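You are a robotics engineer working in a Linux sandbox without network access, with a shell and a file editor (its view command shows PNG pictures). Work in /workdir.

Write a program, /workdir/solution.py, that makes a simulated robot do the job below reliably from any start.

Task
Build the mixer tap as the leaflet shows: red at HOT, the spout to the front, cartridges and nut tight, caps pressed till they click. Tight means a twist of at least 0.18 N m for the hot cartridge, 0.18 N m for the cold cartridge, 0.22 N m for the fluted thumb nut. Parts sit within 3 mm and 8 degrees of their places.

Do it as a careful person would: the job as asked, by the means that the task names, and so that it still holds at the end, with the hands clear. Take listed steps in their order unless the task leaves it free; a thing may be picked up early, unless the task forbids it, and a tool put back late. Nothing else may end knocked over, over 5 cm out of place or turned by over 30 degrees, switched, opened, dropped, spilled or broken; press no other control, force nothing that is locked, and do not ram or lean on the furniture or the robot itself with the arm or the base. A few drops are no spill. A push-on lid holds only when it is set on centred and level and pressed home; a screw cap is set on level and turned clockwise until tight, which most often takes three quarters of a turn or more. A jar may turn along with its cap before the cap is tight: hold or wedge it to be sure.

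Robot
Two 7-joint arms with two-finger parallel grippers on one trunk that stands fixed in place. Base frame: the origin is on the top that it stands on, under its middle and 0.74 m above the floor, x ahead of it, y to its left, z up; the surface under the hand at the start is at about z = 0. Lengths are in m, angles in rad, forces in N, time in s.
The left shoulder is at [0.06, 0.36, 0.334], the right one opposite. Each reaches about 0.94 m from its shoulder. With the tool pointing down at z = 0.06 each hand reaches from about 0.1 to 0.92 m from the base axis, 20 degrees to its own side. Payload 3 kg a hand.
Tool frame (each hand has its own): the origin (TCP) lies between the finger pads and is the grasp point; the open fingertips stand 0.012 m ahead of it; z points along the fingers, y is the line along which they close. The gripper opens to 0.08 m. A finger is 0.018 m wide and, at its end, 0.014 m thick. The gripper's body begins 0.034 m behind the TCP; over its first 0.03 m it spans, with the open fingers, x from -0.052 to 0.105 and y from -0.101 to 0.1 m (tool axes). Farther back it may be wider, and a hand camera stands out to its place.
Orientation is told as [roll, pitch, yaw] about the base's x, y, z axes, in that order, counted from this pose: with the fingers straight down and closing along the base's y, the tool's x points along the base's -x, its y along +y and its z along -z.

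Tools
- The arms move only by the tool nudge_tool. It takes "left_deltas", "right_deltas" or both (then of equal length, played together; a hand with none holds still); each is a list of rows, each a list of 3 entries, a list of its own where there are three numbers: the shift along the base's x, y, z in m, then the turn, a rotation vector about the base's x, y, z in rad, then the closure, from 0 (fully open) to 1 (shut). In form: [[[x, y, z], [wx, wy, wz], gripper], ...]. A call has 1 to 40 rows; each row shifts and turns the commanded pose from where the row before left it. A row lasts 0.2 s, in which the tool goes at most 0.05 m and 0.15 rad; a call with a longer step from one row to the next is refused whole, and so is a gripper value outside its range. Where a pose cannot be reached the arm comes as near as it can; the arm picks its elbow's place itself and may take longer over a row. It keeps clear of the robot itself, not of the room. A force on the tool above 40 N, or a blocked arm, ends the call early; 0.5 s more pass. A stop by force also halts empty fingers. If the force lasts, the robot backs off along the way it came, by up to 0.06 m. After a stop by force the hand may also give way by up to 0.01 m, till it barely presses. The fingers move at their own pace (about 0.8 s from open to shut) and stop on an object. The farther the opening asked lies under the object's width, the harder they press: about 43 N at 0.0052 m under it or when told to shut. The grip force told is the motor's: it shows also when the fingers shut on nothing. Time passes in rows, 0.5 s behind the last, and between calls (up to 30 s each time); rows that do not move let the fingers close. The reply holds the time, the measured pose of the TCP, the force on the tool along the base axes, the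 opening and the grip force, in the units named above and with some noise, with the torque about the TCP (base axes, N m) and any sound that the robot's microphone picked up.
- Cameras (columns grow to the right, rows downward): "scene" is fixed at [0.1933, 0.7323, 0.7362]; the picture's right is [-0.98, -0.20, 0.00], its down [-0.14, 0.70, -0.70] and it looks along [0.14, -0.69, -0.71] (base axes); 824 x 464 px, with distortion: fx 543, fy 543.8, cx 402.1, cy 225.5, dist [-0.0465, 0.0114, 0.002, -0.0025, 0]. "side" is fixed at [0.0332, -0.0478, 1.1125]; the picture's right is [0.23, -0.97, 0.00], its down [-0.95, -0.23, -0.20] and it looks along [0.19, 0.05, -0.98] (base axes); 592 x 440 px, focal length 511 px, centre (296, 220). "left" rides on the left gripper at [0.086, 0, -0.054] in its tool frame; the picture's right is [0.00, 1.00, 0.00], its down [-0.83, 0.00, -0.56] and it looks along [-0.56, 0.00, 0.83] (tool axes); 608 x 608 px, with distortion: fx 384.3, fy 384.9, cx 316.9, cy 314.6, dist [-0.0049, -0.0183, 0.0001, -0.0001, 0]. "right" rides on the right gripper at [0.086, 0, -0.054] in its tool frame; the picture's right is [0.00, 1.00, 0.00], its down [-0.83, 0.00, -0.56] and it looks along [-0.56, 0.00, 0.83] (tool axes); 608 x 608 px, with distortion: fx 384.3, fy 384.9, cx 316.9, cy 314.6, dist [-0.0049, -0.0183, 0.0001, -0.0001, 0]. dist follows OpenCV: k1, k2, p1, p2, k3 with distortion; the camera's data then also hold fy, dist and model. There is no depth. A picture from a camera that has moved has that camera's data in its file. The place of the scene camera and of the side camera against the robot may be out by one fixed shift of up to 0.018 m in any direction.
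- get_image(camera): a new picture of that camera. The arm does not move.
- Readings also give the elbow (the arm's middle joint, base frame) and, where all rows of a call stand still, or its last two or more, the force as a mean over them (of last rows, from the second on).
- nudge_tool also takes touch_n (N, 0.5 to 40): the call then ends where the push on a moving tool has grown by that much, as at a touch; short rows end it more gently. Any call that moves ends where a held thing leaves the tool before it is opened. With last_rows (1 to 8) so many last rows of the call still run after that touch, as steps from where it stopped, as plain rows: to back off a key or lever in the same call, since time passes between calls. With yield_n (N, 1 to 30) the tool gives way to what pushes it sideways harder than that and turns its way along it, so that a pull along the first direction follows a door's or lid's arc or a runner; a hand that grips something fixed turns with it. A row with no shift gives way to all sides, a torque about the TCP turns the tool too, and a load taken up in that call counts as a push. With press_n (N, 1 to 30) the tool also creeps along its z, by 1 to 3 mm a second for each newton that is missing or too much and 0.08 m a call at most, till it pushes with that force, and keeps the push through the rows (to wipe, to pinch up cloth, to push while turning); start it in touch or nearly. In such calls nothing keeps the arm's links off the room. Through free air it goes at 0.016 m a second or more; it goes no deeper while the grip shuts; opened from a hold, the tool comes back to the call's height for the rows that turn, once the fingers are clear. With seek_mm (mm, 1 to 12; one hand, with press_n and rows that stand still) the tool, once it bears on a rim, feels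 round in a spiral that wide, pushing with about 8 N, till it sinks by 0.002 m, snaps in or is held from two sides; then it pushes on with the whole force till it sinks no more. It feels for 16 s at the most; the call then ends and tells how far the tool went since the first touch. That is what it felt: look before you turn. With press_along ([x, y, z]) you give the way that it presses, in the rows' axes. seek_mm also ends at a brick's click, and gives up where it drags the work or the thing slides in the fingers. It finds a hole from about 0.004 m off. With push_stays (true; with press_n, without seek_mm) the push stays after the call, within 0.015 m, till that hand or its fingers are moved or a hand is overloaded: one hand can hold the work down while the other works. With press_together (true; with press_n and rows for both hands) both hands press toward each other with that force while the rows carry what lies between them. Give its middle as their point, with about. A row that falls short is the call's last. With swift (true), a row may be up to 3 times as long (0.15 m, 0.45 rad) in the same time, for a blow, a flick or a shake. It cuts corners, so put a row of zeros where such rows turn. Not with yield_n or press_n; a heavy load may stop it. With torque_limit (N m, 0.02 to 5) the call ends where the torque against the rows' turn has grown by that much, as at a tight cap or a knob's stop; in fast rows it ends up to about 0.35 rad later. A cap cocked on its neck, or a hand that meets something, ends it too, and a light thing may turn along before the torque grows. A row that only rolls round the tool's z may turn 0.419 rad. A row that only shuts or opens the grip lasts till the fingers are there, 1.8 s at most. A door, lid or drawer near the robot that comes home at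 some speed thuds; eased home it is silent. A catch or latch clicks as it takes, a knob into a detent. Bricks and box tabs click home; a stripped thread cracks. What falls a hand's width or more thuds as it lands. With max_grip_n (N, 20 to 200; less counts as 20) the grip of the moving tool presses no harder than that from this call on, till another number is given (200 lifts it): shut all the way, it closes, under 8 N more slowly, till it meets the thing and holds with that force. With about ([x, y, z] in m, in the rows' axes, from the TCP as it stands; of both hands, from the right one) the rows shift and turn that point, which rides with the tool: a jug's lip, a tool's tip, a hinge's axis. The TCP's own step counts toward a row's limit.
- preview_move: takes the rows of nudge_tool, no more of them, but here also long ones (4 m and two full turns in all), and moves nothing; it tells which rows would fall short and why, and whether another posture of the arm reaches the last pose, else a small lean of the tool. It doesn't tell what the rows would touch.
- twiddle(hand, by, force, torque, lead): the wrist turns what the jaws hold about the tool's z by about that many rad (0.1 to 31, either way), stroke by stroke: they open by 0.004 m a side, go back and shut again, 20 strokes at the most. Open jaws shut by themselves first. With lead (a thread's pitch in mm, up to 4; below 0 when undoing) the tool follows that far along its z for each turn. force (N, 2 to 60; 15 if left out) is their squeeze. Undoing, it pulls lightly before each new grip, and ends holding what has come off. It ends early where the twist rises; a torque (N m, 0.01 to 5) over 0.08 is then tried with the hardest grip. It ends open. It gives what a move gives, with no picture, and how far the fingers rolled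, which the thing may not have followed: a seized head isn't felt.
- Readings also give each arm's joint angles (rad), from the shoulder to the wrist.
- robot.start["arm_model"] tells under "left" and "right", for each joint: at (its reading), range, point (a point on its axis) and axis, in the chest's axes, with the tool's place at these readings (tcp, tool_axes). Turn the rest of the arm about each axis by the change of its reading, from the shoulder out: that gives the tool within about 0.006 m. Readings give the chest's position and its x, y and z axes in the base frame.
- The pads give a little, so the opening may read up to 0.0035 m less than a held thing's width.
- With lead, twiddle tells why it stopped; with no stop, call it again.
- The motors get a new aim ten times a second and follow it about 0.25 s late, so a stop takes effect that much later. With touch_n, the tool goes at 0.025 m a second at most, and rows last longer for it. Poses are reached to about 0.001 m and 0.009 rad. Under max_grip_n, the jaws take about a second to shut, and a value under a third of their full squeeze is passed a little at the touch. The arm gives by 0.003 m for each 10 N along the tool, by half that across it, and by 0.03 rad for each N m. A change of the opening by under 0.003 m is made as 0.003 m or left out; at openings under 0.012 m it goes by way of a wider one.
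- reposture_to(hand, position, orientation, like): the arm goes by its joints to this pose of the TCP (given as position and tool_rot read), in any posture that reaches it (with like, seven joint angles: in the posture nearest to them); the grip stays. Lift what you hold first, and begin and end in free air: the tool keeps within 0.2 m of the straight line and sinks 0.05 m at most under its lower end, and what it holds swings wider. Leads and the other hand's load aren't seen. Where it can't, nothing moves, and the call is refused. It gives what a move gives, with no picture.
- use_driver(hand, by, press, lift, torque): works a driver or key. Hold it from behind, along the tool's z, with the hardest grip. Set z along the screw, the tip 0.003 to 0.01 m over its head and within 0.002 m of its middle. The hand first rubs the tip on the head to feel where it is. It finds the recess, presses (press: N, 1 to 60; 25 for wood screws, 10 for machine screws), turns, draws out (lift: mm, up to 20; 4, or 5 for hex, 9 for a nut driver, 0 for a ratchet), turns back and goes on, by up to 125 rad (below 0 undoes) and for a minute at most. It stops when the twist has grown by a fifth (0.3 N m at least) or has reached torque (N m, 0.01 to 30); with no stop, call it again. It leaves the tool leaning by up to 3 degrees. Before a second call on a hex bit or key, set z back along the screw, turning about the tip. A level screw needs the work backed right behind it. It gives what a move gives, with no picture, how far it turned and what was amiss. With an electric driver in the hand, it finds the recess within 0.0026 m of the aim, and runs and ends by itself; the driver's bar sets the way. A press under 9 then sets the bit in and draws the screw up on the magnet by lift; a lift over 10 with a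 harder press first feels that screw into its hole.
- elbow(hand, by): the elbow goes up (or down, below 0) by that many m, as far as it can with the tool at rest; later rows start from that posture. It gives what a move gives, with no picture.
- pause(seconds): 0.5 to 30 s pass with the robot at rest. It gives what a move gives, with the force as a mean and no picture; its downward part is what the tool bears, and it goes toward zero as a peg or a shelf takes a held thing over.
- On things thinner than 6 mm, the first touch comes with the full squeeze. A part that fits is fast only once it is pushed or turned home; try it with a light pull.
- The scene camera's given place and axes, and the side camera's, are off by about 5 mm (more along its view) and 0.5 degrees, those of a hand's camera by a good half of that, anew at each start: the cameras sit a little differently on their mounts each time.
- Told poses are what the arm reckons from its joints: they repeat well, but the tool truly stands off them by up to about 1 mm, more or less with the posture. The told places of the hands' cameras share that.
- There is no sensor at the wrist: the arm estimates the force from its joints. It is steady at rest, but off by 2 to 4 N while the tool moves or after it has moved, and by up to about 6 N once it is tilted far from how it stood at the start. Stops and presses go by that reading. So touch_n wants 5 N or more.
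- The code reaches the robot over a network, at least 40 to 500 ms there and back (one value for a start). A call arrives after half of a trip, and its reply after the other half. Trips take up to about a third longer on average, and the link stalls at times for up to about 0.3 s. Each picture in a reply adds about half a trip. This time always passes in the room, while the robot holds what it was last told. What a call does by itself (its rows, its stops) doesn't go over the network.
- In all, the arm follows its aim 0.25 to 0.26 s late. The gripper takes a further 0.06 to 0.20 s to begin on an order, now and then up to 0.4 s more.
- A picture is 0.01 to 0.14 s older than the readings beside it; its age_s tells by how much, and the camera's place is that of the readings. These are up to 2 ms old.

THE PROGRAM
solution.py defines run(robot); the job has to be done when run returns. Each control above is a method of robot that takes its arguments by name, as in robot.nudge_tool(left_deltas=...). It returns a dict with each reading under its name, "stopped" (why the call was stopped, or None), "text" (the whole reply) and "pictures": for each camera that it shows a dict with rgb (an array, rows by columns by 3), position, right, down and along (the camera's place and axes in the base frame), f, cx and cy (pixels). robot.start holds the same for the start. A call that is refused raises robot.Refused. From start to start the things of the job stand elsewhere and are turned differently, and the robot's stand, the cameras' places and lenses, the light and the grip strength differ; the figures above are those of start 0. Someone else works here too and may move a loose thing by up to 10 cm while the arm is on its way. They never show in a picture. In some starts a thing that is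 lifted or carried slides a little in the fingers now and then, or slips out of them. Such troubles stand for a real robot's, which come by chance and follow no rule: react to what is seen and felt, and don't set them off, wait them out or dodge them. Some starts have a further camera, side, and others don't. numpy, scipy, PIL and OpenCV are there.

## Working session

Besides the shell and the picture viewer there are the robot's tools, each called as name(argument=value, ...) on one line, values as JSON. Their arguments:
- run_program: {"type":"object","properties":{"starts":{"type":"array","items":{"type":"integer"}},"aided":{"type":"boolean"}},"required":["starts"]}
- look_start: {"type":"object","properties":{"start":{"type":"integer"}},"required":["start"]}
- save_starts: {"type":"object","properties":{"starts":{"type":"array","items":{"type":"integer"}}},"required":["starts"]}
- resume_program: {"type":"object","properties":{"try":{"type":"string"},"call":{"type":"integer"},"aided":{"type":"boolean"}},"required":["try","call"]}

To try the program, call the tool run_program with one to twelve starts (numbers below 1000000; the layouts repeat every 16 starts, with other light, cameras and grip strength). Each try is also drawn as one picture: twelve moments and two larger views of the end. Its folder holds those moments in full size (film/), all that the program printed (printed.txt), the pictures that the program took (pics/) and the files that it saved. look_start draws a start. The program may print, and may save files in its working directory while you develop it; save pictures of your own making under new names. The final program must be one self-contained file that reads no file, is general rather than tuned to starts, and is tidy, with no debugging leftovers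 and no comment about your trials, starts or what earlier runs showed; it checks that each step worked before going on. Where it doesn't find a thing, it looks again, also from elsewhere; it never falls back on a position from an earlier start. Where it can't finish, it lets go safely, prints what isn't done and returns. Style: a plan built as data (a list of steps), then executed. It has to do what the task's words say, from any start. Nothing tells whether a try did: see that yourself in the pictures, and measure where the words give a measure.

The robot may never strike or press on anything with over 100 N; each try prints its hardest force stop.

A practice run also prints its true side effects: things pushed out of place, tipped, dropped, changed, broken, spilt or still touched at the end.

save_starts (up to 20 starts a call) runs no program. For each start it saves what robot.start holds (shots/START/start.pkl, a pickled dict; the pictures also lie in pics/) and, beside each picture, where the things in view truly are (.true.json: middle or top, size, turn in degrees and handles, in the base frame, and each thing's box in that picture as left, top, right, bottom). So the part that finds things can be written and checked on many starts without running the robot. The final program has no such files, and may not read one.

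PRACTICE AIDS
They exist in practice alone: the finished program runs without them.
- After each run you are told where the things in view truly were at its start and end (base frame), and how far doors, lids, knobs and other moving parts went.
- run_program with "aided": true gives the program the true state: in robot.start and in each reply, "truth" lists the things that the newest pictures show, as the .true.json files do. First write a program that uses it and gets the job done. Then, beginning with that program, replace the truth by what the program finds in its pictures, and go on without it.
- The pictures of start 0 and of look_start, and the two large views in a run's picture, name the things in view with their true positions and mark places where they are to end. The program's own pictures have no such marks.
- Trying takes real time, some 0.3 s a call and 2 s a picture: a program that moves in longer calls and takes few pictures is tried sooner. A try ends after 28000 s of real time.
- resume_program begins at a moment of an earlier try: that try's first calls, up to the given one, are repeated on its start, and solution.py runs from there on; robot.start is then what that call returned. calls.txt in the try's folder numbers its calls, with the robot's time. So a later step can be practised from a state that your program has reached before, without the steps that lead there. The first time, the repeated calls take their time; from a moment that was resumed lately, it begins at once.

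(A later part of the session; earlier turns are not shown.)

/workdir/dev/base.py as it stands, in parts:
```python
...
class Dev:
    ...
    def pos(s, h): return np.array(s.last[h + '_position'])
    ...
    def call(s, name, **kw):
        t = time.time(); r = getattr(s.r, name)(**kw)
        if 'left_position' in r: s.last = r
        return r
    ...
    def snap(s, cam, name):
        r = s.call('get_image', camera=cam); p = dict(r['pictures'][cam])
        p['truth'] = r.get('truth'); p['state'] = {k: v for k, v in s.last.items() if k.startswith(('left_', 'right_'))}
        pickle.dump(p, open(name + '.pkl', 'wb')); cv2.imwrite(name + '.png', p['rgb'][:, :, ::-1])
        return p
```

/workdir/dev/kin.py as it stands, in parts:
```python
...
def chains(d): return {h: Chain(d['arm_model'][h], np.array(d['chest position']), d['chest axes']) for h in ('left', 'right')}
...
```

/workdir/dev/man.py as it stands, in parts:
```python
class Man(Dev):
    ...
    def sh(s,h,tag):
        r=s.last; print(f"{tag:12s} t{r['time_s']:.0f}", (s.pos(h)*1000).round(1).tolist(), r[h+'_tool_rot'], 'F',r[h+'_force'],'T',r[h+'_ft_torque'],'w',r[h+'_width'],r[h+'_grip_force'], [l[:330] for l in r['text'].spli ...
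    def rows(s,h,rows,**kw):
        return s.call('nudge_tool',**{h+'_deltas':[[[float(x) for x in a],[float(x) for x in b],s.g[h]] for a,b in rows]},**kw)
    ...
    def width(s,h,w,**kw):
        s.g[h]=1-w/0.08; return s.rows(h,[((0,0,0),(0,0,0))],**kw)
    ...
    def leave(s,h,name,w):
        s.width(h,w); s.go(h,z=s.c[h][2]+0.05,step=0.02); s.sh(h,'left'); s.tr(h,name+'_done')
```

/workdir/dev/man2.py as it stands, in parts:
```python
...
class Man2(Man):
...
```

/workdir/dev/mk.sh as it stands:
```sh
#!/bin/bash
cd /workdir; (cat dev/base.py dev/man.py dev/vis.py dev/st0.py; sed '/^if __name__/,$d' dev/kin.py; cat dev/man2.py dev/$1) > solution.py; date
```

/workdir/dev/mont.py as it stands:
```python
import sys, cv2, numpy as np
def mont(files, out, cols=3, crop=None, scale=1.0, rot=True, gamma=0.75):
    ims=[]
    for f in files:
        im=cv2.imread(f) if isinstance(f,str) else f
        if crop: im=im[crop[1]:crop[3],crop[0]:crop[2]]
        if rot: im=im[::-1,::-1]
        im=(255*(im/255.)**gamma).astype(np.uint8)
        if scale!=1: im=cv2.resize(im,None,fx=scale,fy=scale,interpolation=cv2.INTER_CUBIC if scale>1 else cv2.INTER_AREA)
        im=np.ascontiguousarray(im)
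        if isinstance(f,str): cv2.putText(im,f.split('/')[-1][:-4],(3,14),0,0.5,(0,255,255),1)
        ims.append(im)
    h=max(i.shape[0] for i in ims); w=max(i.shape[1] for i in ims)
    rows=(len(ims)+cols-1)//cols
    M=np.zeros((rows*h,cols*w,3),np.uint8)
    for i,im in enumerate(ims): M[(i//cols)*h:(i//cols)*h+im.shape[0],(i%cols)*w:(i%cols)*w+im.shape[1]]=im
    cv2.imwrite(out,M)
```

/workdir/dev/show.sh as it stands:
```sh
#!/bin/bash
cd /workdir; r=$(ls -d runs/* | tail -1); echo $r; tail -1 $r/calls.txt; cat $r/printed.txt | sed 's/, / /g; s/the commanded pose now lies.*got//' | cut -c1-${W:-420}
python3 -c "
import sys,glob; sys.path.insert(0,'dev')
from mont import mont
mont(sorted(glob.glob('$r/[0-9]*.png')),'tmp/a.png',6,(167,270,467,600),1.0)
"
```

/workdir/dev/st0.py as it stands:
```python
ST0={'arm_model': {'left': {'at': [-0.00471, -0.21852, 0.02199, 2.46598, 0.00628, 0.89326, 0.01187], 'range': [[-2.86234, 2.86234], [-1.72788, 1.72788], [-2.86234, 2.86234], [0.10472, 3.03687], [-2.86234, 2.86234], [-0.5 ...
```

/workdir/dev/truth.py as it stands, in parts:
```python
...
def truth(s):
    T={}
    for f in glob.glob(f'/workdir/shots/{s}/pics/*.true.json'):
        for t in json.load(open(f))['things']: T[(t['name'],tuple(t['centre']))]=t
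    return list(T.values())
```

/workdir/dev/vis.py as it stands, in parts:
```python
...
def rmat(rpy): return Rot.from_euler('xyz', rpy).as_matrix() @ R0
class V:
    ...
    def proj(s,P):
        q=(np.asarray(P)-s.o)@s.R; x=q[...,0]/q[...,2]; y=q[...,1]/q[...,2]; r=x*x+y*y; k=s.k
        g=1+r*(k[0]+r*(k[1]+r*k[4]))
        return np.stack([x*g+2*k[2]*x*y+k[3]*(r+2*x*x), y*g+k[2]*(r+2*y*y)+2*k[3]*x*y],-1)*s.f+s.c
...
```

resume_program(try="021_start0", call=81, aided=true)

```text
start 0: the program ran to its end; ended at 249 s after 72 calls; force stops 0; side effects: none; picture: runs/022_start0/film.png
truly, at the start (base frame, m): wide flange middle [0.416, 0.374, 0.005], turned -162.0 degrees; seal ring middle [0.239, 0.346, 0.027], turned -62.0 degrees; bell shroud middle [0.419, 0.202, 0.022], turned -146.0 degrees; spindle bush middle [0.091, 0.0, 0.006], turned 59.0 degrees; cross handle middle [0.122, 0.138, 0.007], turned 32.0 degrees; slip ring middle [0.289, 0.251, 0.027], turned -62.0 degrees; wide flange middle [0.325, -0.433, 0.005], turned 21.0 degrees; seal ring middle [0.17, -0.241, 0.027], turned -76.0 degrees; bell shroud middle [0.27, -0.125, 0.022], turned -177.0 degrees; spindle bush middle [0.291, -0.217, 0.006], turned -59.0 degrees; cross handle middle [0.456, 0.099, 0.007], turned -169.0 degrees; slip ring middle [0.196, -0.346, 0.027], turned -76.0 degrees; swivel spout middle [0.258, 0.068, 0.023], turned -168.0 degrees; hot cartridge middle [0.264, 0.299, 0.034], turned -62.0 degrees; index cap middle [0.46, 0.308, 0.006], turned -88.0 degrees; cold cartridge middle [0.183, -0.293, 0.034], turned -76.0 degrees
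truly, at the end (base frame, m): wide flange middle [0.37, 0.048, 0.029], turned -162.0 degrees; seal ring middle [0.369, 0.048, 0.049], turned -109.0 degrees; bell shroud middle [0.419, 0.202, 0.022], turned -146.0 degrees; spindle bush middle [0.091, 0.0, 0.006], turned 59.0 degrees; cross handle middle [0.122, 0.138, 0.007], turned 32.0 degrees; slip ring middle [0.37, -0.03, 0.043], turned -65.0 degrees; wide flange middle [0.325, -0.433, 0.005], turned 21.0 degrees; seal ring middle [0.17, -0.241, 0.027], turned -76.0 degrees; bell shroud middle [0.27, -0.125, 0.022], turned -177.0 degrees; spindle bush middle [0.291, -0.217, 0.006], turned -59.0 degrees; cross handle middle [0.456, 0.099, 0.007], turned -169.0 degrees; slip ring middle [0.37, -0.03, 0.08], turned -81.0 degrees; swivel spout middle [0.319, -0.03, 0.066], turned -90.0 degrees; hot cartridge middle [0.264, 0.299, 0.034], turned -62.0 degrees; cold cartridge middle [0.183, -0.293, 0.034], turned -76.0 degrees; index cap middle [0.389, -0.222, 0.006], turned -121.0 degrees
192, 0.384, -0.297] rad about the base axes)
near         t134 [199.8, -346.6, 75.0] [0.0, 0.883, 0.103] F [-1.0, 2.3, -1.8] T [-0.03, -0.13, 0.23] w 0.0459 0.1 
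[ 195.8 -345. ]
down         t138 [196.1, -345.7, 35.1] [0.0, 0.883, 0.103] F [-3.0, 3.1, -2.0] T [-0.1, -0.16, 0.42] w 0.0459 0.1 
grip         t139 [196.0, -345.7, 35.2] [0.0, 0.883, 0.103] F [-3.2, 3.1, -1.8] T [-0.09, -0.16, 0.41] w 0.0324 42.7 
   truth [('slip ring', [0.196, -0.346, 0.027], -76.0, 0, [0.024, 0.029])]
   truth [('slip ring', [0.37, -0.03, 0.043], -65.0, 0, [0.04, 0.045]), ('slip ring', [0.369, -0.03, 0.107], -82.0, 0, [0.105, 0.11])]
touch        t150 [369.3, -29.2, 91.8] [-0.004, 0.878, -0.002] F [-1.2, 2.9, -1.3] T [-0.09, -0.01, 0.29] w 0.0324 42.8 ["stopped in row 15 (right hand): the force on the tool changed by as much as was asked; the commanded pose now lies on the row's line, as far along as the tool got"]
   truth [('slip ring', [0.37, -0.03, 0.043], -65.0, 0, [0.04, 0.045]), ('slip ring', [0.37, -0.029, 0.084], -82.0, 0, [0.081, 0.086])]
left         t153 [368.7, -29.8, 160.2] [-0.004, 0.878, -0.002] F [-1.3, 1.8, -2.5] T [-0.06, -0.07, 0.03] w 0.0444 0.0 
   truth [('slip ring', [0.37, -0.03, 0.043], -65.0, 0, [0.04, 0.045]), ('slip ring', [0.37, -0.03, 0.08], -81.0, 3, [0.077, 0.084])]
located [ 206.1 -129.5]
nut down     t164 [205.7, -129.2, 18.4] [0.003, 0.0, 0.304] F [-1.0, -0.9, -0.9] T [0.05, -0.18, 0.25] w 0.0444 0.1 
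grip         t165 [205.6, -129.2, 18.5] [0.003, 0.0, 0.304] F [-1.0, -0.8, -0.5] T [0.05, -0.19, 0.23] w 0.033 42.8 
   truth []
lift         t167 [205.8, -129.3, 48.7] [0.003, 0.0, 0.304] F [-1.9, 0.5, -2.5] T [0.06, -0.29, -0.01] w 0.033 42.4 
   truth []
touch        t174 [368.7, -28.3, 111.5] [0.002, -0.002, 0.503] F [-2.0, -0.4, -0.5] T [0.13, -0.17, 0.06] w 0.033 43.2 ["stopped in row 7 (right hand): the force on the tool changed by as much as was asked; the commanded pose now lies on the row's line, as far along as the tool got"]
   truth []
press10      t181 [371.5, -28.6, 107.3] [-0.002, 0.005, 0.501] F [-1.7, -1.9, -0.8] T [0.1, -0.05, 0.12] w 0.033 42.6 ['the right tool went since the first touch: [0.0026, -0.0005, -0.004]', 'stopped in row 3 (right hand): it sank and bears again, or is held from two sides; the commanded pose is now the measured one']
   truth []
twiddle      t248 [369.5, -29.4, 102.2] [0.002, 0.005, -1.073] F [-0.2, -1.0, -0.4] T [0.03, -0.07, 0.09] w 0.0513 0.1 ['fingers rolled: 17.279', 'strokes: 7']
   truth []
```

```bash
cd /workdir; W=300 bash dev/show.sh
```

```text
runs/022_start0
153 248.3 s get_image
0.5 ['0.02 B' '0.016J' '0.015B' '0.015B' '0.018B' '0.012J' '0.017J']
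0.65 ['0.01 B' '0.02 B' '0.02 B' '0.02 B' '0.02 B' '0.003B' '0.012B']
0.75 ['0.017J' '0.015B' '0.015B' '0.015B' '0.015B' '0.006J' '0.017J']
0.85 ['0.01 B' 'ok' 'ok' 'ok' 'ok' '0.003B' '0.012B']
0.95 ['0.01 B' 'ok' 'ok' 'ok' 'ok' '0.003B' '0.012B']
right hand would fall short: row 1 2 (row 1: the arm would meet the robot's body; short by 0.012 m and 0.14 rad; no clear posture reaches the last pose from here; it does with the tool turned by [-0.192 0.384 -0.297] rad about the base axes)
near         t134 [199.8 -346.6 75.0] [0.0 0.883 0.103] F [-1.0 2.3 -1.8] T [-0.03 -0.13 0.23] w 0.0459 0.1 
[ 195.8 -345. ]
down         t138 [196.1 -345.7 35.1] [0.0 0.883 0.103] F [-3.0 3.1 -2.0] T [-0.1 -0.16 0.42] w 0.0459 0.1 
grip         t139 [196.0 -345.7 35.2] [0.0 0.883 0.103] F [-3.2 3.1 -1.8] T [-0.09 -0.16 0.41] w 0.0324 42.7 
   truth [('slip ring' [0.196 -0.346 0.027] -76.0 0 [0.024 0.029])]
   truth [('slip ring' [0.37 -0.03 0.043] -65.0 0 [0.04 0.045]) ('slip ring' [0.369 -0.03 0.107] -82.0 0 [0.105 0.11])]
touch        t150 [369.3 -29.2 91.8] [-0.004 0.878 -0.002] F [-1.2 2.9 -1.3] T [-0.09 -0.01 0.29] w 0.0324 42.8 ["stopped in row 15 (right hand): the force on the tool changed by as much as was asked; "]
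   truth [('slip ring' [0.37 -0.03 0.043] -65.0 0 [0.04 0.045]) ('slip ring' [0.37 -0.029 0.084] -82.0 0 [0.081 0.086])]
left         t153 [368.7 -29.8 160.2] [-0.004 0.878 -0.002] F [-1.3 1.8 -2.5] T [-0.06 -0.07 0.03] w 0.0444 0.0 
   truth [('slip ring' [0.37 -0.03 0.043] -65.0 0 [0.04 0.045]) ('slip ring' [0.37 -0.03 0.08] -81.0 3 [0.077 0.084])]
located [ 206.1 -129.5]
nut down     t164 [205.7 -129.2 18.4] [0.003 0.0 0.304] F [-1.0 -0.9 -0.9] T [0.05 -0.18 0.25] w 0.0444 0.1 
grip         t165 [205.6 -129.2 18.5] [0.003 0.0 0.304] F [-1.0 -0.8 -0.5] T [0.05 -0.19 0.23] w 0.033 42.8 
   truth []
lift         t167 [205.8 -129.3 48.7] [0.003 0.0 0.304] F [-1.9 0.5 -2.5] T [0.06 -0.29 -0.01] w 0.033 42.4 
   truth []
touch        t174 [368.7 -28.3 111.5] [0.002 -0.002 0.503] F [-2.0 -0.4 -0.5] T [0.13 -0.17 0.06] w 0.033 43.2 ["stopped in row 7 (right hand): the force on the tool changed by as much as was asked; "]
   truth []
press10      t181 [371.5 -28.6 107.3] [-0.002 0.005 0.501] F [-1.7 -1.9 -0.8] T [0.1 -0.05 0.12] w 0.033 42.6 ['the right tool went since the first touch: [0.0026 -0.0005 -0.004]' 'stopped in row 3 (right hand): it sank and bears again or is held from two sides; the commanded pose is now the measure
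   truth []
twiddle      t248 [369.5 -29.4 102.2] [0.002 0.005 -1.073] F [-0.2 -1.0 -0.4] T [0.03 -0.07 0.09] w 0.0513 0.1 ['fingers rolled: 17.279' 'strokes: 7']
   truth []
```

View /workdir/tmp/a.png

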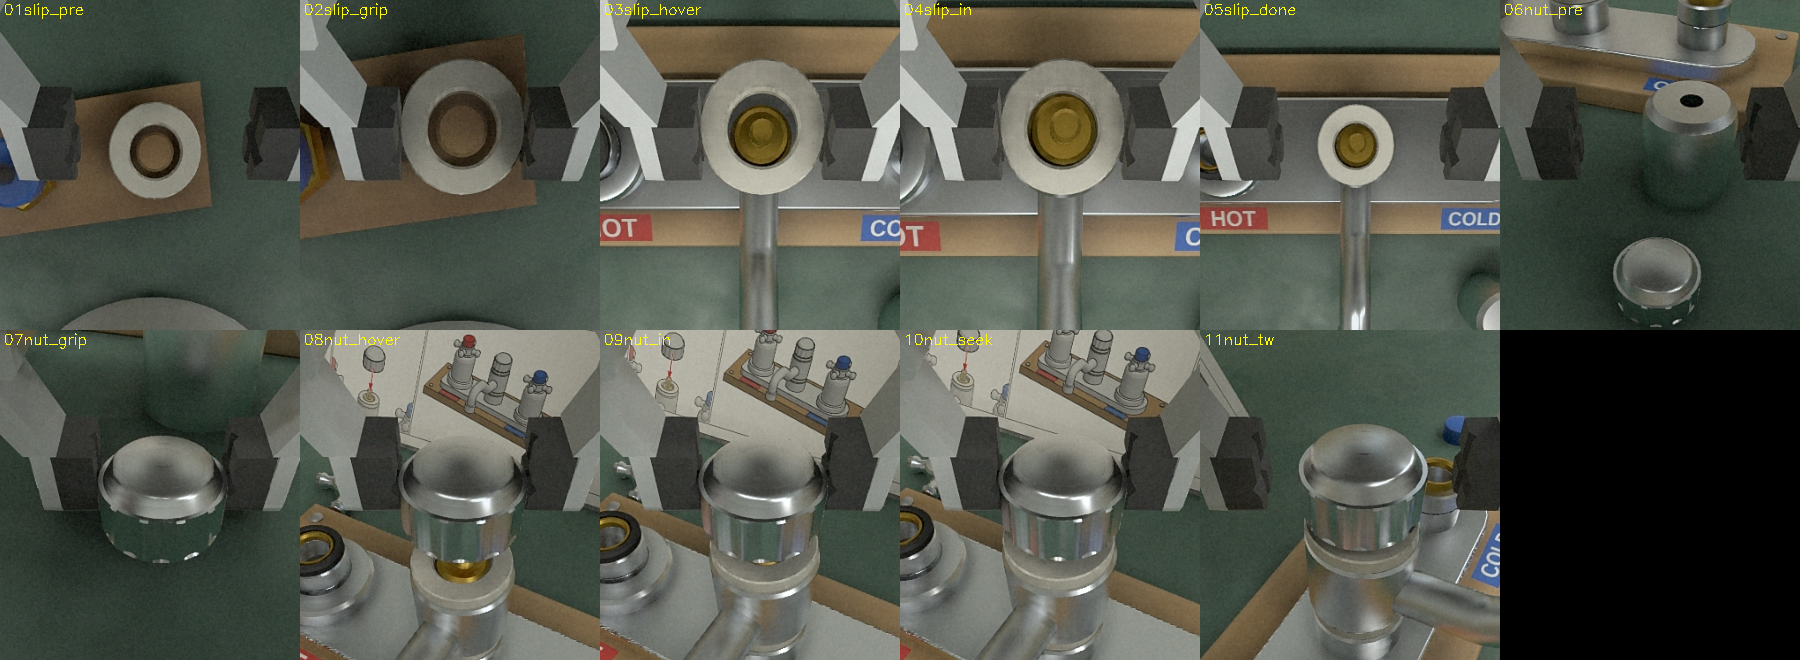

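```bash
cd /workdir; cat > dev/e8.py <<'EOF'
def run(robot):
    d = Man2(robot,chains(ST0)); h='right'
    def tt():
        p=d.snap(h,'x'); return [(t['name'][-5:],t['centre'],t['yaw'],t['tilt'],t['foot_top_z']) for t in p['truth'] if abs(t['centre'][1]+0.03)<0.02]
    print(tt())
    for i in range(4):
        r=d.call('twiddle',hand=h,by=12,force=20,torque=0.4,lead=1.25); d.sh(h,'twiddle'); print(tt())
        if 'twist' in r['text']: break
    d.width(h,0); d.sh(h,'grip')
    for i in range(5):
        d.rows(h,[((0,0,0),(0,0,-0.04))]+[((0,0,0),(0,0,0))]*2); r=d.last; print(i,r[h+'_tool_rot'][2],r[h+'_ft_torque'],r[h+'_width'],[l for l in r['text'].split('\n') if 'heard' in l or 'stop' in l])
    print(tt())
    d.c[h]=d.pos(h); d.y[h]=d.last[h+'_tool_rot'][2]; d.leave(h,'nut',0.05); print(tt())
EOF
bash dev/mk.sh e8.py
```

```text
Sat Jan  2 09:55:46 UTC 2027
```

resume_program(try="022_start0", call=153, aided=true)

```text
start 0: the program ran to its end; ended at 403 s after 18 calls; force stops 0; side effects: none; picture: runs/023_start0/film.png
truly, at the start (base frame, m): wide flange middle [0.416, 0.374, 0.005], turned -162.0 degrees; seal ring middle [0.239, 0.346, 0.027], turned -62.0 degrees; bell shroud middle [0.419, 0.202, 0.022], turned -146.0 degrees; spindle bush middle [0.091, 0.0, 0.006], turned 59.0 degrees; cross handle middle [0.122, 0.138, 0.007], turned 32.0 degrees; slip ring middle [0.289, 0.251, 0.027], turned -62.0 degrees; wide flange middle [0.325, -0.433, 0.005], turned 21.0 degrees; seal ring middle [0.17, -0.241, 0.027], turned -76.0 degrees; bell shroud middle [0.27, -0.125, 0.022], turned -177.0 degrees; spindle bush middle [0.291, -0.217, 0.006], turned -59.0 degrees; cross handle middle [0.456, 0.099, 0.007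], turned -169.0 degrees; slip ring middle [0.196, -0.346, 0.027], turned -76.0 degrees; swivel spout middle [0.258, 0.068, 0.023], turned -168.0 degrees; hot cartridge middle [0.264, 0.299, 0.034], turned -62.0 degrees; index cap middle [0.46, 0.308, 0.006], turned -88.0 degrees; cold cartridge middle [0.183, -0.293, 0.034], turned -76.0 degrees
truly, at the end (base frame, m): wide flange middle [0.37, 0.048, 0.029], turned -162.0 degrees; seal ring middle [0.369, 0.048, 0.049], turned -109.0 degrees; bell shroud middle [0.419, 0.202, 0.022], turned -146.0 degrees; spindle bush middle [0.091, 0.0, 0.006], turned 59.0 degrees; cross handle middle [0.122, 0.138, 0.007], turned 32.0 degrees; slip ring middle [0.37, -0.03, 0.043], turned -68.0 degrees; wide flange middle [0.325, -0.433, 0.005], turned 21.0 degrees; seal ring middle [0.17, -0.241, 0.027], turned -76.0 degrees; bell shroud middle [0.27, -0.125, 0.022], turned -177.0 degrees; spindle bush middle [0.291, -0.217, 0.006], turned -59.0 degrees; cross handle middle [0.456, 0.099, 0.007], turned -169.0 degrees; slip ring middle [0.371, -0.03, 0.079], turned -88.0 degrees; swivel spout middle [0.32, -0.027, 0.068], turned -94.0 degrees; hot cartridge middle [0.264, 0.299, 0.034], turned -62.0 degrees; index cap middle [0.46, 0.308, 0.006], turned -88.0 degrees; cold cartridge middle [0.183, -0.293, 0.034], turned -76.0 degrees
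[(' ring', [0.37, -0.03, 0.043], -65.0, 0, [0.04, 0.045]), (' ring', [0.37, -0.03, 0.08], -81.0, 3, [0.077, 0.084]), ('spout', [0.319, -0.03, 0.066], -90.0, 3, [0.04, 0.092])]
twiddle      t303 [369.8, -29.6, 99.5] [0.002, 0.002, -0.519] F [-1.8, -0.1, -0.3] T [0.06, -0.22, 0.18] w 0.0513 0.0 ['fingers rolled: 12.008', 'strokes: 5']
[(' ring', [0.37, -0.03, 0.043], -65.0, 0, [0.04, 0.045]), (' ring', [0.37, -0.03, 0.08], -81.0, 2, [0.077, 0.084]), ('spout', [0.319, -0.03, 0.066], -90.0, 3, [0.04, 0.092])]
twiddle      t360 [369.9, -29.7, 98.0] [0.005, -0.009, 0.045] F [-1.6, -0.3, -1.0] T [0.08, -0.18, 0.08] w 0.051 0.0 ['fingers rolled: 12.008', 'strokes: 5']
[(' ring', [0.37, -0.03, 0.043], -67.0, 0, [0.04, 0.045]), (' ring', [0.371, -0.03, 0.079], -87.0, 0, [0.077, 0.082]), ('spout', [0.32, -0.027, 0.068], -94.0, 0, [0.045, 0.091])]
twiddle      t391 [370.1, -29.1, 96.6] [-0.004, -0.007, 0.892] F [-0.4, -0.1, -1.3] T [0.06, -0.04, 0.05] w 0.051 0.1 ['fingers rolled: 3.264', 'strokes: 3', 'stopped: the twist at the wrist rose to the torque asked for']
[(' ring', [0.37, -0.03, 0.043], -67.0, 0, [0.04, 0.045]), (' ring', [0.371, -0.03, 0.079], -87.0, 0, [0.077, 0.082]), ('spout', [0.32, -0.027, 0.068], -94.0, 0, [0.045, 0.091])]
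grip         t393 [370.0, -29.1, 96.5] [-0.004, -0.007, 0.895] F [-0.6, 0.0, -1.2] T [-0.19, -0.25, 0.13] w 0.0324 43.3 
0 0.871 [-0.27, -0.26, 0.51] 0.0324 []
1 0.828 [0.32, 0.13, 0.54] 0.0327 []
2 0.79 [0.21, 0.01, 0.53] 0.0327 []
3 0.75 [-0.34, -0.37, 0.22] 0.033 []
4 0.703 [-0.1, -0.36, 0.47] 0.033 []
[(' ring', [0.37, -0.03, 0.043], -68.0, 0, [0.04, 0.045]), (' ring', [0.371, -0.03, 0.079], -88.0, 0, [0.077, 0.082]), ('spout', [0.32, -0.027, 0.068], -94.0, 0, [0.045, 0.091])]
left         t402 [370.0, -29.0, 160.9] [-0.002, -0.007, 0.692] F [0.0, -0.9, -1.8] T [0.1, 0.01, -0.06] w 0.0501 0.1 
   truth []
[(' ring', [0.37, -0.03, 0.043], -68.0, 0, [0.04, 0.045]), (' ring', [0.371, -0.03, 0.079], -88.0, 0, [0.077, 0.082]), ('spout', [0.32, -0.027, 0.068], -94.0, 0, [0.045, 0.091])]
```

```bash
cd /workdir; head -6 runs/023_start0/printed.txt | cut -c1-500; python3 -c "
import sys,glob; sys.path.insert(0,'dev')
from mont import mont
mont(['shots/%d/pics/000_scene.png'%s if glob.glob('shots/%d/pics/000_scene.png'%s) else glob.glob('shots/%d/pics/*scene.png'%s)[0] for s in range(16)],'tmp/a.png',4,None,0.58,rot=False)
"
```

```text
[(' ring', [0.37, -0.03, 0.043], -65.0, 0, [0.04, 0.045]), (' ring', [0.37, -0.03, 0.08], -81.0, 3, [0.077, 0.084]), ('spout', [0.319, -0.03, 0.066], -90.0, 3, [0.04, 0.092])]
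twiddle      t303 [369.8, -29.6, 99.5] [0.002, 0.002, -0.519] F [-1.8, -0.1, -0.3] T [0.06, -0.22, 0.18] w 0.0513 0.0 ['fingers rolled: 12.008', 'strokes: 5']
[(' ring', [0.37, -0.03, 0.043], -65.0, 0, [0.04, 0.045]), (' ring', [0.37, -0.03, 0.08], -81.0, 2, [0.077, 0.084]), ('spout', [0.319, -0.03, 0.066], -90.0, 3, [0.04, 0.092])]
twiddle      t360 [369.9, -29.7, 98.0] [0.005, -0.009, 0.045] F [-1.6, -0.3, -1.0] T [0.08, -0.18, 0.08] w 0.051 0.0 ['fingers rolled: 12.008', 'strokes: 5']
[(' ring', [0.37, -0.03, 0.043], -67.0, 0, [0.04, 0.045]), (' ring', [0.371, -0.03, 0.079], -87.0, 0, [0.077, 0.082]), ('spout', [0.32, -0.027, 0.068], -94.0, 0, [0.045, 0.091])]
twiddle      t391 [370.1, -29.1, 96.6] [-0.004, -0.007, 0.892] F [-0.4, -0.1, -1.3] T [0.06, -0.04, 0.05] w 0.051 0.1 ['fingers rolled: 3.264', 'strokes: 3', 'stopped: the twist at the wrist rose to the torque asked for']
```

View /workdir/tmp/a.png

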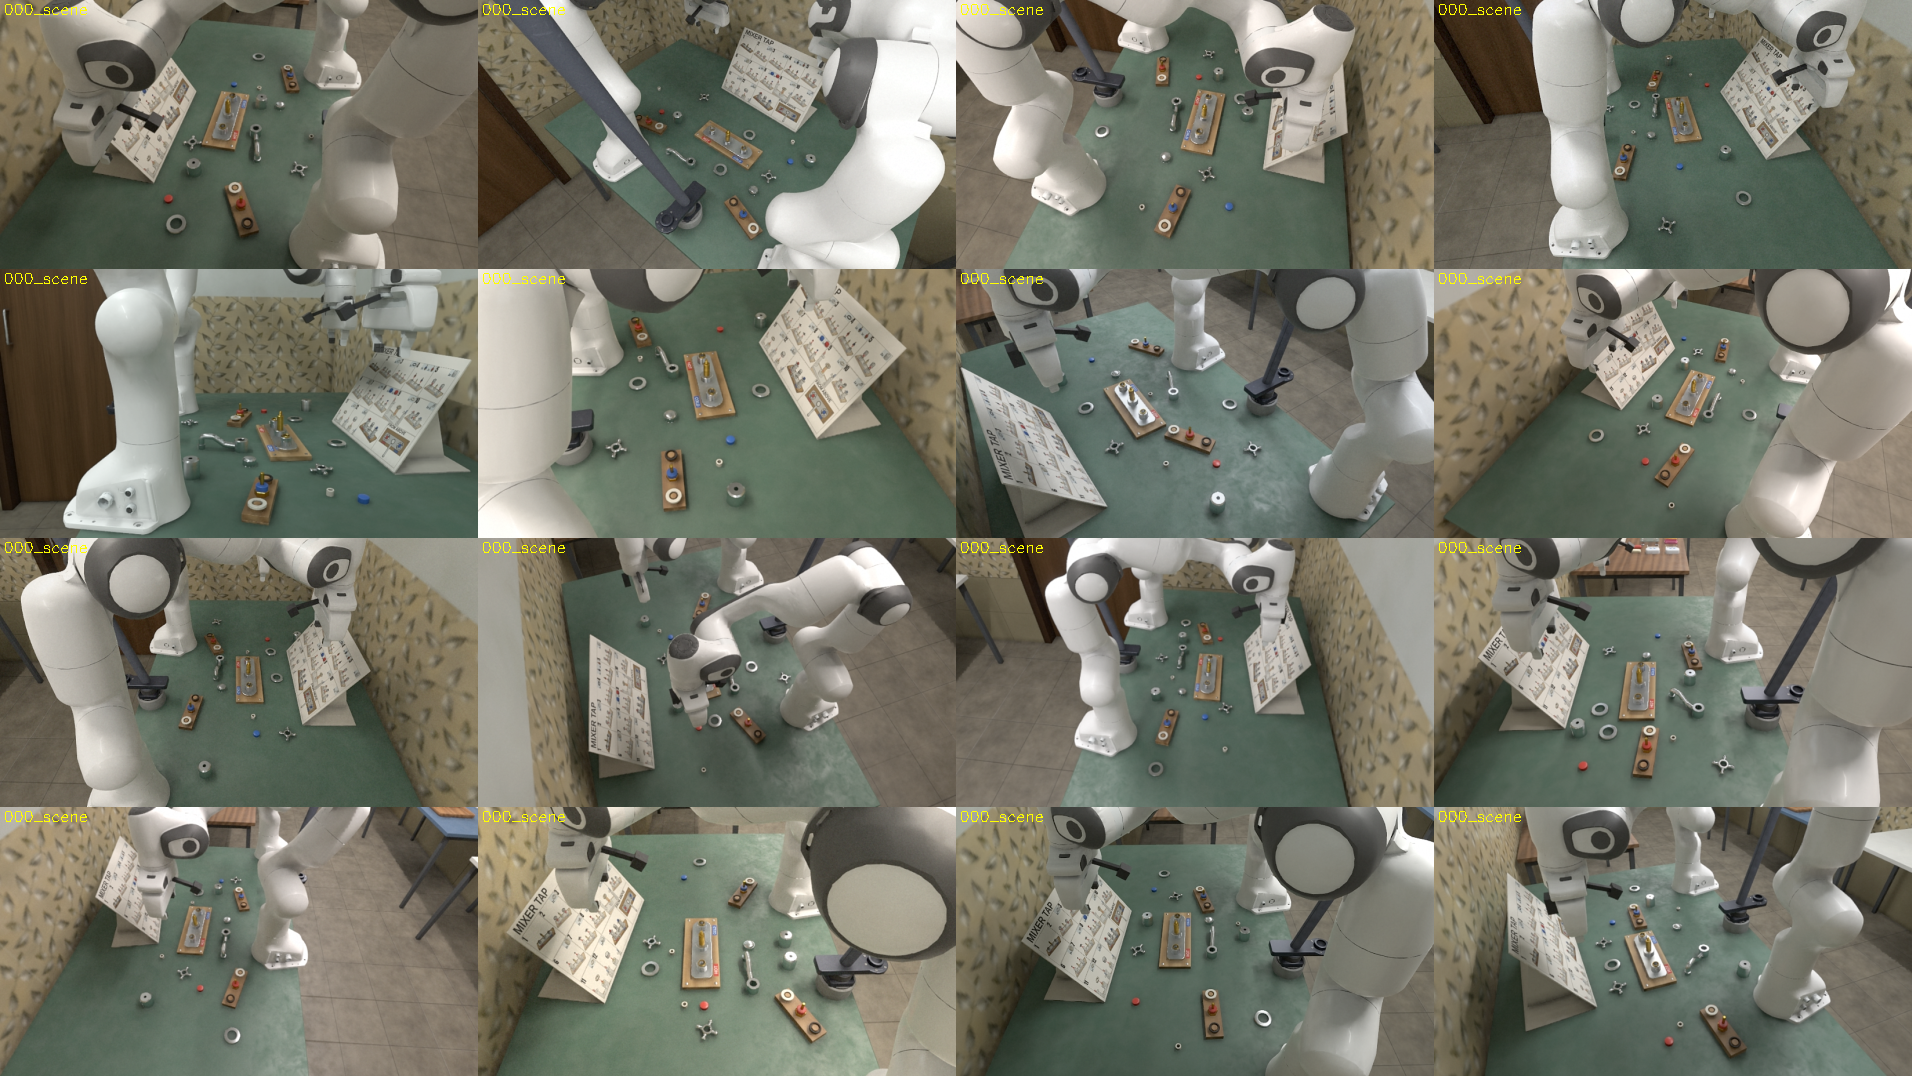

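```bash
cd /workdir; cat > dev/edges.py <<'EOF'
import sys,pickle; sys.path.insert(0,'dev')
from vis import *; from mont import mont; from truth import truth
ims=[]
for s in range(16):
    d=pickle.load(open(f'shots/{s}/start.pkl','rb')); acc=np.zeros((200,400,3),np.uint8)
    for cam in ('left','right','side','scene'):
        if cam not in d['pictures']: continue
        v=V(d['pictures'][cam]); a=np.arange(200)*.006; b=np.arange(400)*.006
        P=np.stack([1.05-a[:,None]+0*b,1.2-b[None]+0*a[:,None],0*a[:,None]+0*b],-1); q=(P-v.o)@v.R
        uv=v.proj(P).astype(np.float32); h,w=v.rgb.shape[:2]
        ok=(q[...,2]>0.05)&(np.hypot(q[...,0],q[...,1])<1.2*q[...,2])&(uv[...,0]>0)&(uv[...,0]<w)&(uv[...,1]>0)&(uv[...,1]<h)
        im=cv2.remap(v.rgb,uv[...,0],uv[...,1],cv2.INTER_LINEAR); g=acc.astype(int); green=(g[...,1]>g[...,0]*1.1)
        acc[ok&~green]=im[ok&~green]
    acc=np.ascontiguousarray(acc[...,::-1])
    for y in (1,.8,.6,-.6,-.8,-1): cv2.line(acc,(int((1.2-y)/.006),0),(int((1.2-y)/.006),200),(0,0,255) if abs(y)==.8 else (255,255,0),1)
    for x in (0,.8): cv2.line(acc,(0,int((1.05-x)/.006)),(400,int((1.05-x)/.006)),(255,255,0),1)
    cv2.putText(acc,str(s),(3,14),0,.5,(0,255,255),1); ims.append(acc)
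    T=truth(s); ys=[t['centre'][1] for t in T]
    print(s,d['left_position'],d['right_position'],d['left_tool_rot'][2],d['right_tool_rot'][2],min(ys),max(ys),[(t['centre'],t['size'],t['yaw']) for t in T if t['name']=='leaflet'])
mont(ims,'tmp/a.png',4,None,1.15,rot=False)
EOF
python3 dev/edges.py
```

```text
0 [0.5111, 0.352, 0.2774] [0.5735, -0.1241, 0.3586] -0.002 0.002 -0.433 0.374 []
1 [0.5482, 0.3568, 0.3226] [0.571, -0.1636, 0.3421] 0.0 0.0 -0.232 0.534 []
2 [0.5132, 0.2622, 0.3288] [0.5913, -0.2096, 0.291] 0.0 0.0 -0.424 0.367 []
3 [0.4896, 0.2514, 0.3799] [0.6383, -0.2305, 0.3215] 0.0 0.0 -0.387 0.514 []
4 [0.5556, 0.068, 0.2846] [0.5113, -0.3335, 0.2945] 0.0 -0.002 -0.413 0.327 []
5 [0.3363, 0.4849, 0.3757] [0.5561, 0.0608, 0.3389] -0.001 0.002 -0.206 0.625 []
6 [0.5945, -0.0962, 0.3328] [0.3735, -0.5773, 0.2935] 0.0 0.001 -0.565 0.212 []
7 [0.5573, 0.2063, 0.3102] [0.4952, -0.1892, 0.3021] 0.0 0.0 -0.401 0.388 []
8 [0.4209, 0.3692, 0.3533] [0.557, -0.0548, 0.3582] 0.0 0.0 -0.288 0.554 []
9 [0.4736, 0.3367, 0.2999] [0.5083, -0.1554, 0.2965] 0.0 0.002 -0.297 0.461 []
10 [0.5755, 0.2686, 0.3244] [0.5436, -0.1911, 0.3855] 0.0 0.0 -0.486 0.339 []
11 [0.5425, 0.0681, 0.3338] [0.4968, -0.4496, 0.2973] -0.002 0.0 -0.436 0.17 []
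12 [0.394, 0.4406, 0.2996] [0.4851, 0.0005, 0.3171] 0.0 0.0 -0.087 0.711 []
13 [0.5708, -0.013, 0.3445] [0.5373, -0.4385, 0.3588] 0.0 0.0 -0.597 0.139 []
14 [0.5573, 0.0571, 0.3481] [0.539, -0.4116, 0.3106] -0.002 -0.003 -0.544 0.273 []
15 [0.568, 0.2129, 0.2905] [0.5511, -0.2054, 0.3518] -0.002 0.0 -0.409 0.457 []
```

View /workdir/tmp/a.png

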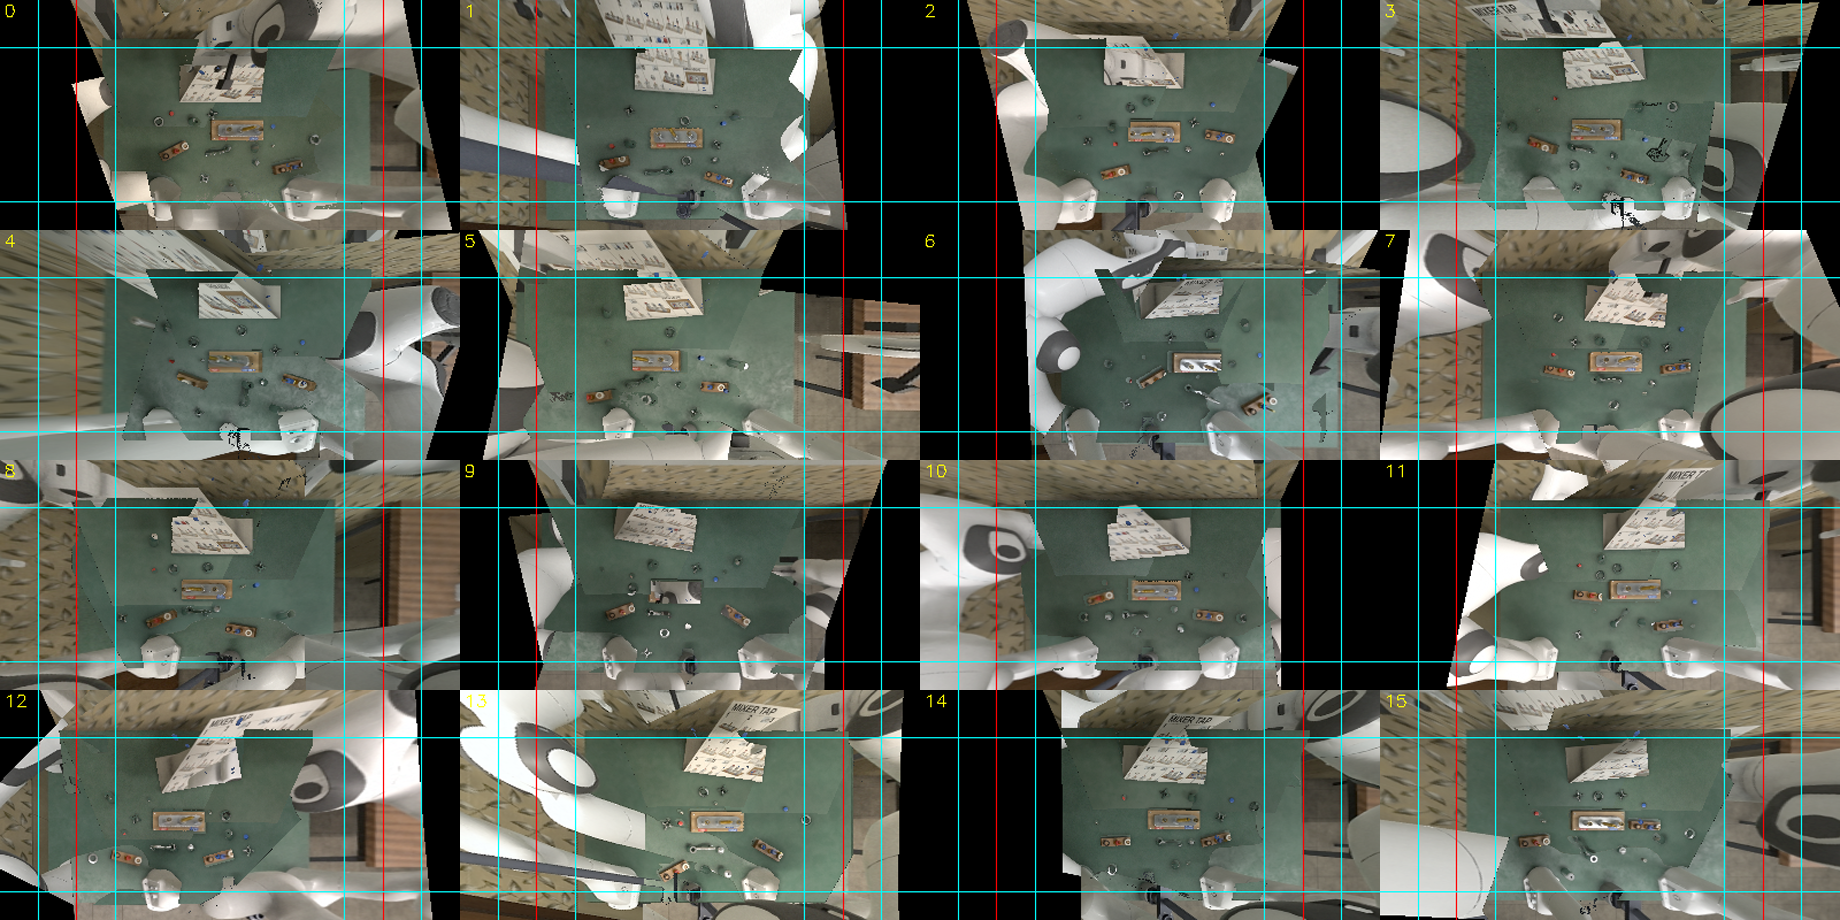

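```bash
cd /workdir; ls runs/004_start0/*.pkl | xargs -n1 basename | tr '\n' ' '; cat > dev/handfit.py <<'EOF'
import sys,glob,pickle; sys.path.insert(0,'dev')
from vis import *; from mont import mont
def boxes(w):
    B=[(-.03,.03,-.101,.101,-.1,-.034),(-.052,-.02,-.03,.03,-.11,-.055),(.07,.106,-.025,.025,-.095,-.038),(.02,.08,-.012,.012,-.11,-.06)]
    for s in (1,-1):
        B+=[(-.009,.009,s*w/2,s*(w/2+.014),-.01,.012),(-.011,.011,s*w/2,s*(w/2+.024),-.02,-.008),(-.012,.012,s*w/2,s*(w/2+.034),-.034,-.02)]
    return B
def draw(v,p,R,w,k=2):
    im=cv2.resize(v.rgb[...,::-1],None,fx=k,fy=k,interpolation=cv2.INTER_CUBIC)
    for b in boxes(w):
        C=np.array([[x,y,z] for x in b[:2] for y in b[2:4] for z in b[4:]]); uv=v.proj(C@R.T+p)*k+(k-1)/2
        for i in range(8):
            for m in (1,2,4):
                if not i&m: cv2.line(im,tuple(uv[i].round().astype(int)),tuple(uv[i|m].round().astype(int)),(0,0,255),1)
    c=(v.proj(p+R@[0.02,0,-0.05])*k).astype(int); x0,y0=max(0,c[0]-300),max(0,c[1]-260)
    return im[y0:y0+520,x0:x0+600]
ims=[]
for s,cam,h in ((4,'scene','right'),(2,'scene','right'),(7,'scene','left'),(0,'scene','left'),(14,'scene','left'),(11,'scene','left')):
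    d=pickle.load(open(f'shots/{s}/start.pkl','rb')); v=V(d['pictures'][cam])
    ims.append(draw(v,np.array(d[h+'_position']),rmat(d[h+'_tool_rot']),0.08,3))
mont(ims,'tmp/a.png',3,None,1,rot=False)
EOF
python3 dev/handfit.py
```

```text
grip0.pkl grip1.pkl grip2.pkl grip3.pkl grip4.pkl leftA0.pkl leftA1.pkl leftA2.pkl leftA3.pkl leftA4.pkl leftA5.pkl leftB0.pkl leftB1.pkl leftB2.pkl leftB3.pkl leftB4.pkl leftB5.pkl leftC0.pkl leftC1.pkl leftC2.pkl leftC3.pkl leftC4.pkl leftC5.pkl rightA0.pkl rightA1.pkl rightA2.pkl rightA3.pkl rightA4.pkl rightA5.pkl rightB0.pkl rightB1.pkl rightB2.pkl rightB3.pkl rightB4.pkl rightB5.pkl rightC0.pkl rightC1.pkl rightC2.pkl rightC3.pkl rightC4.pkl rightC5.pkl shut.pkl 
```

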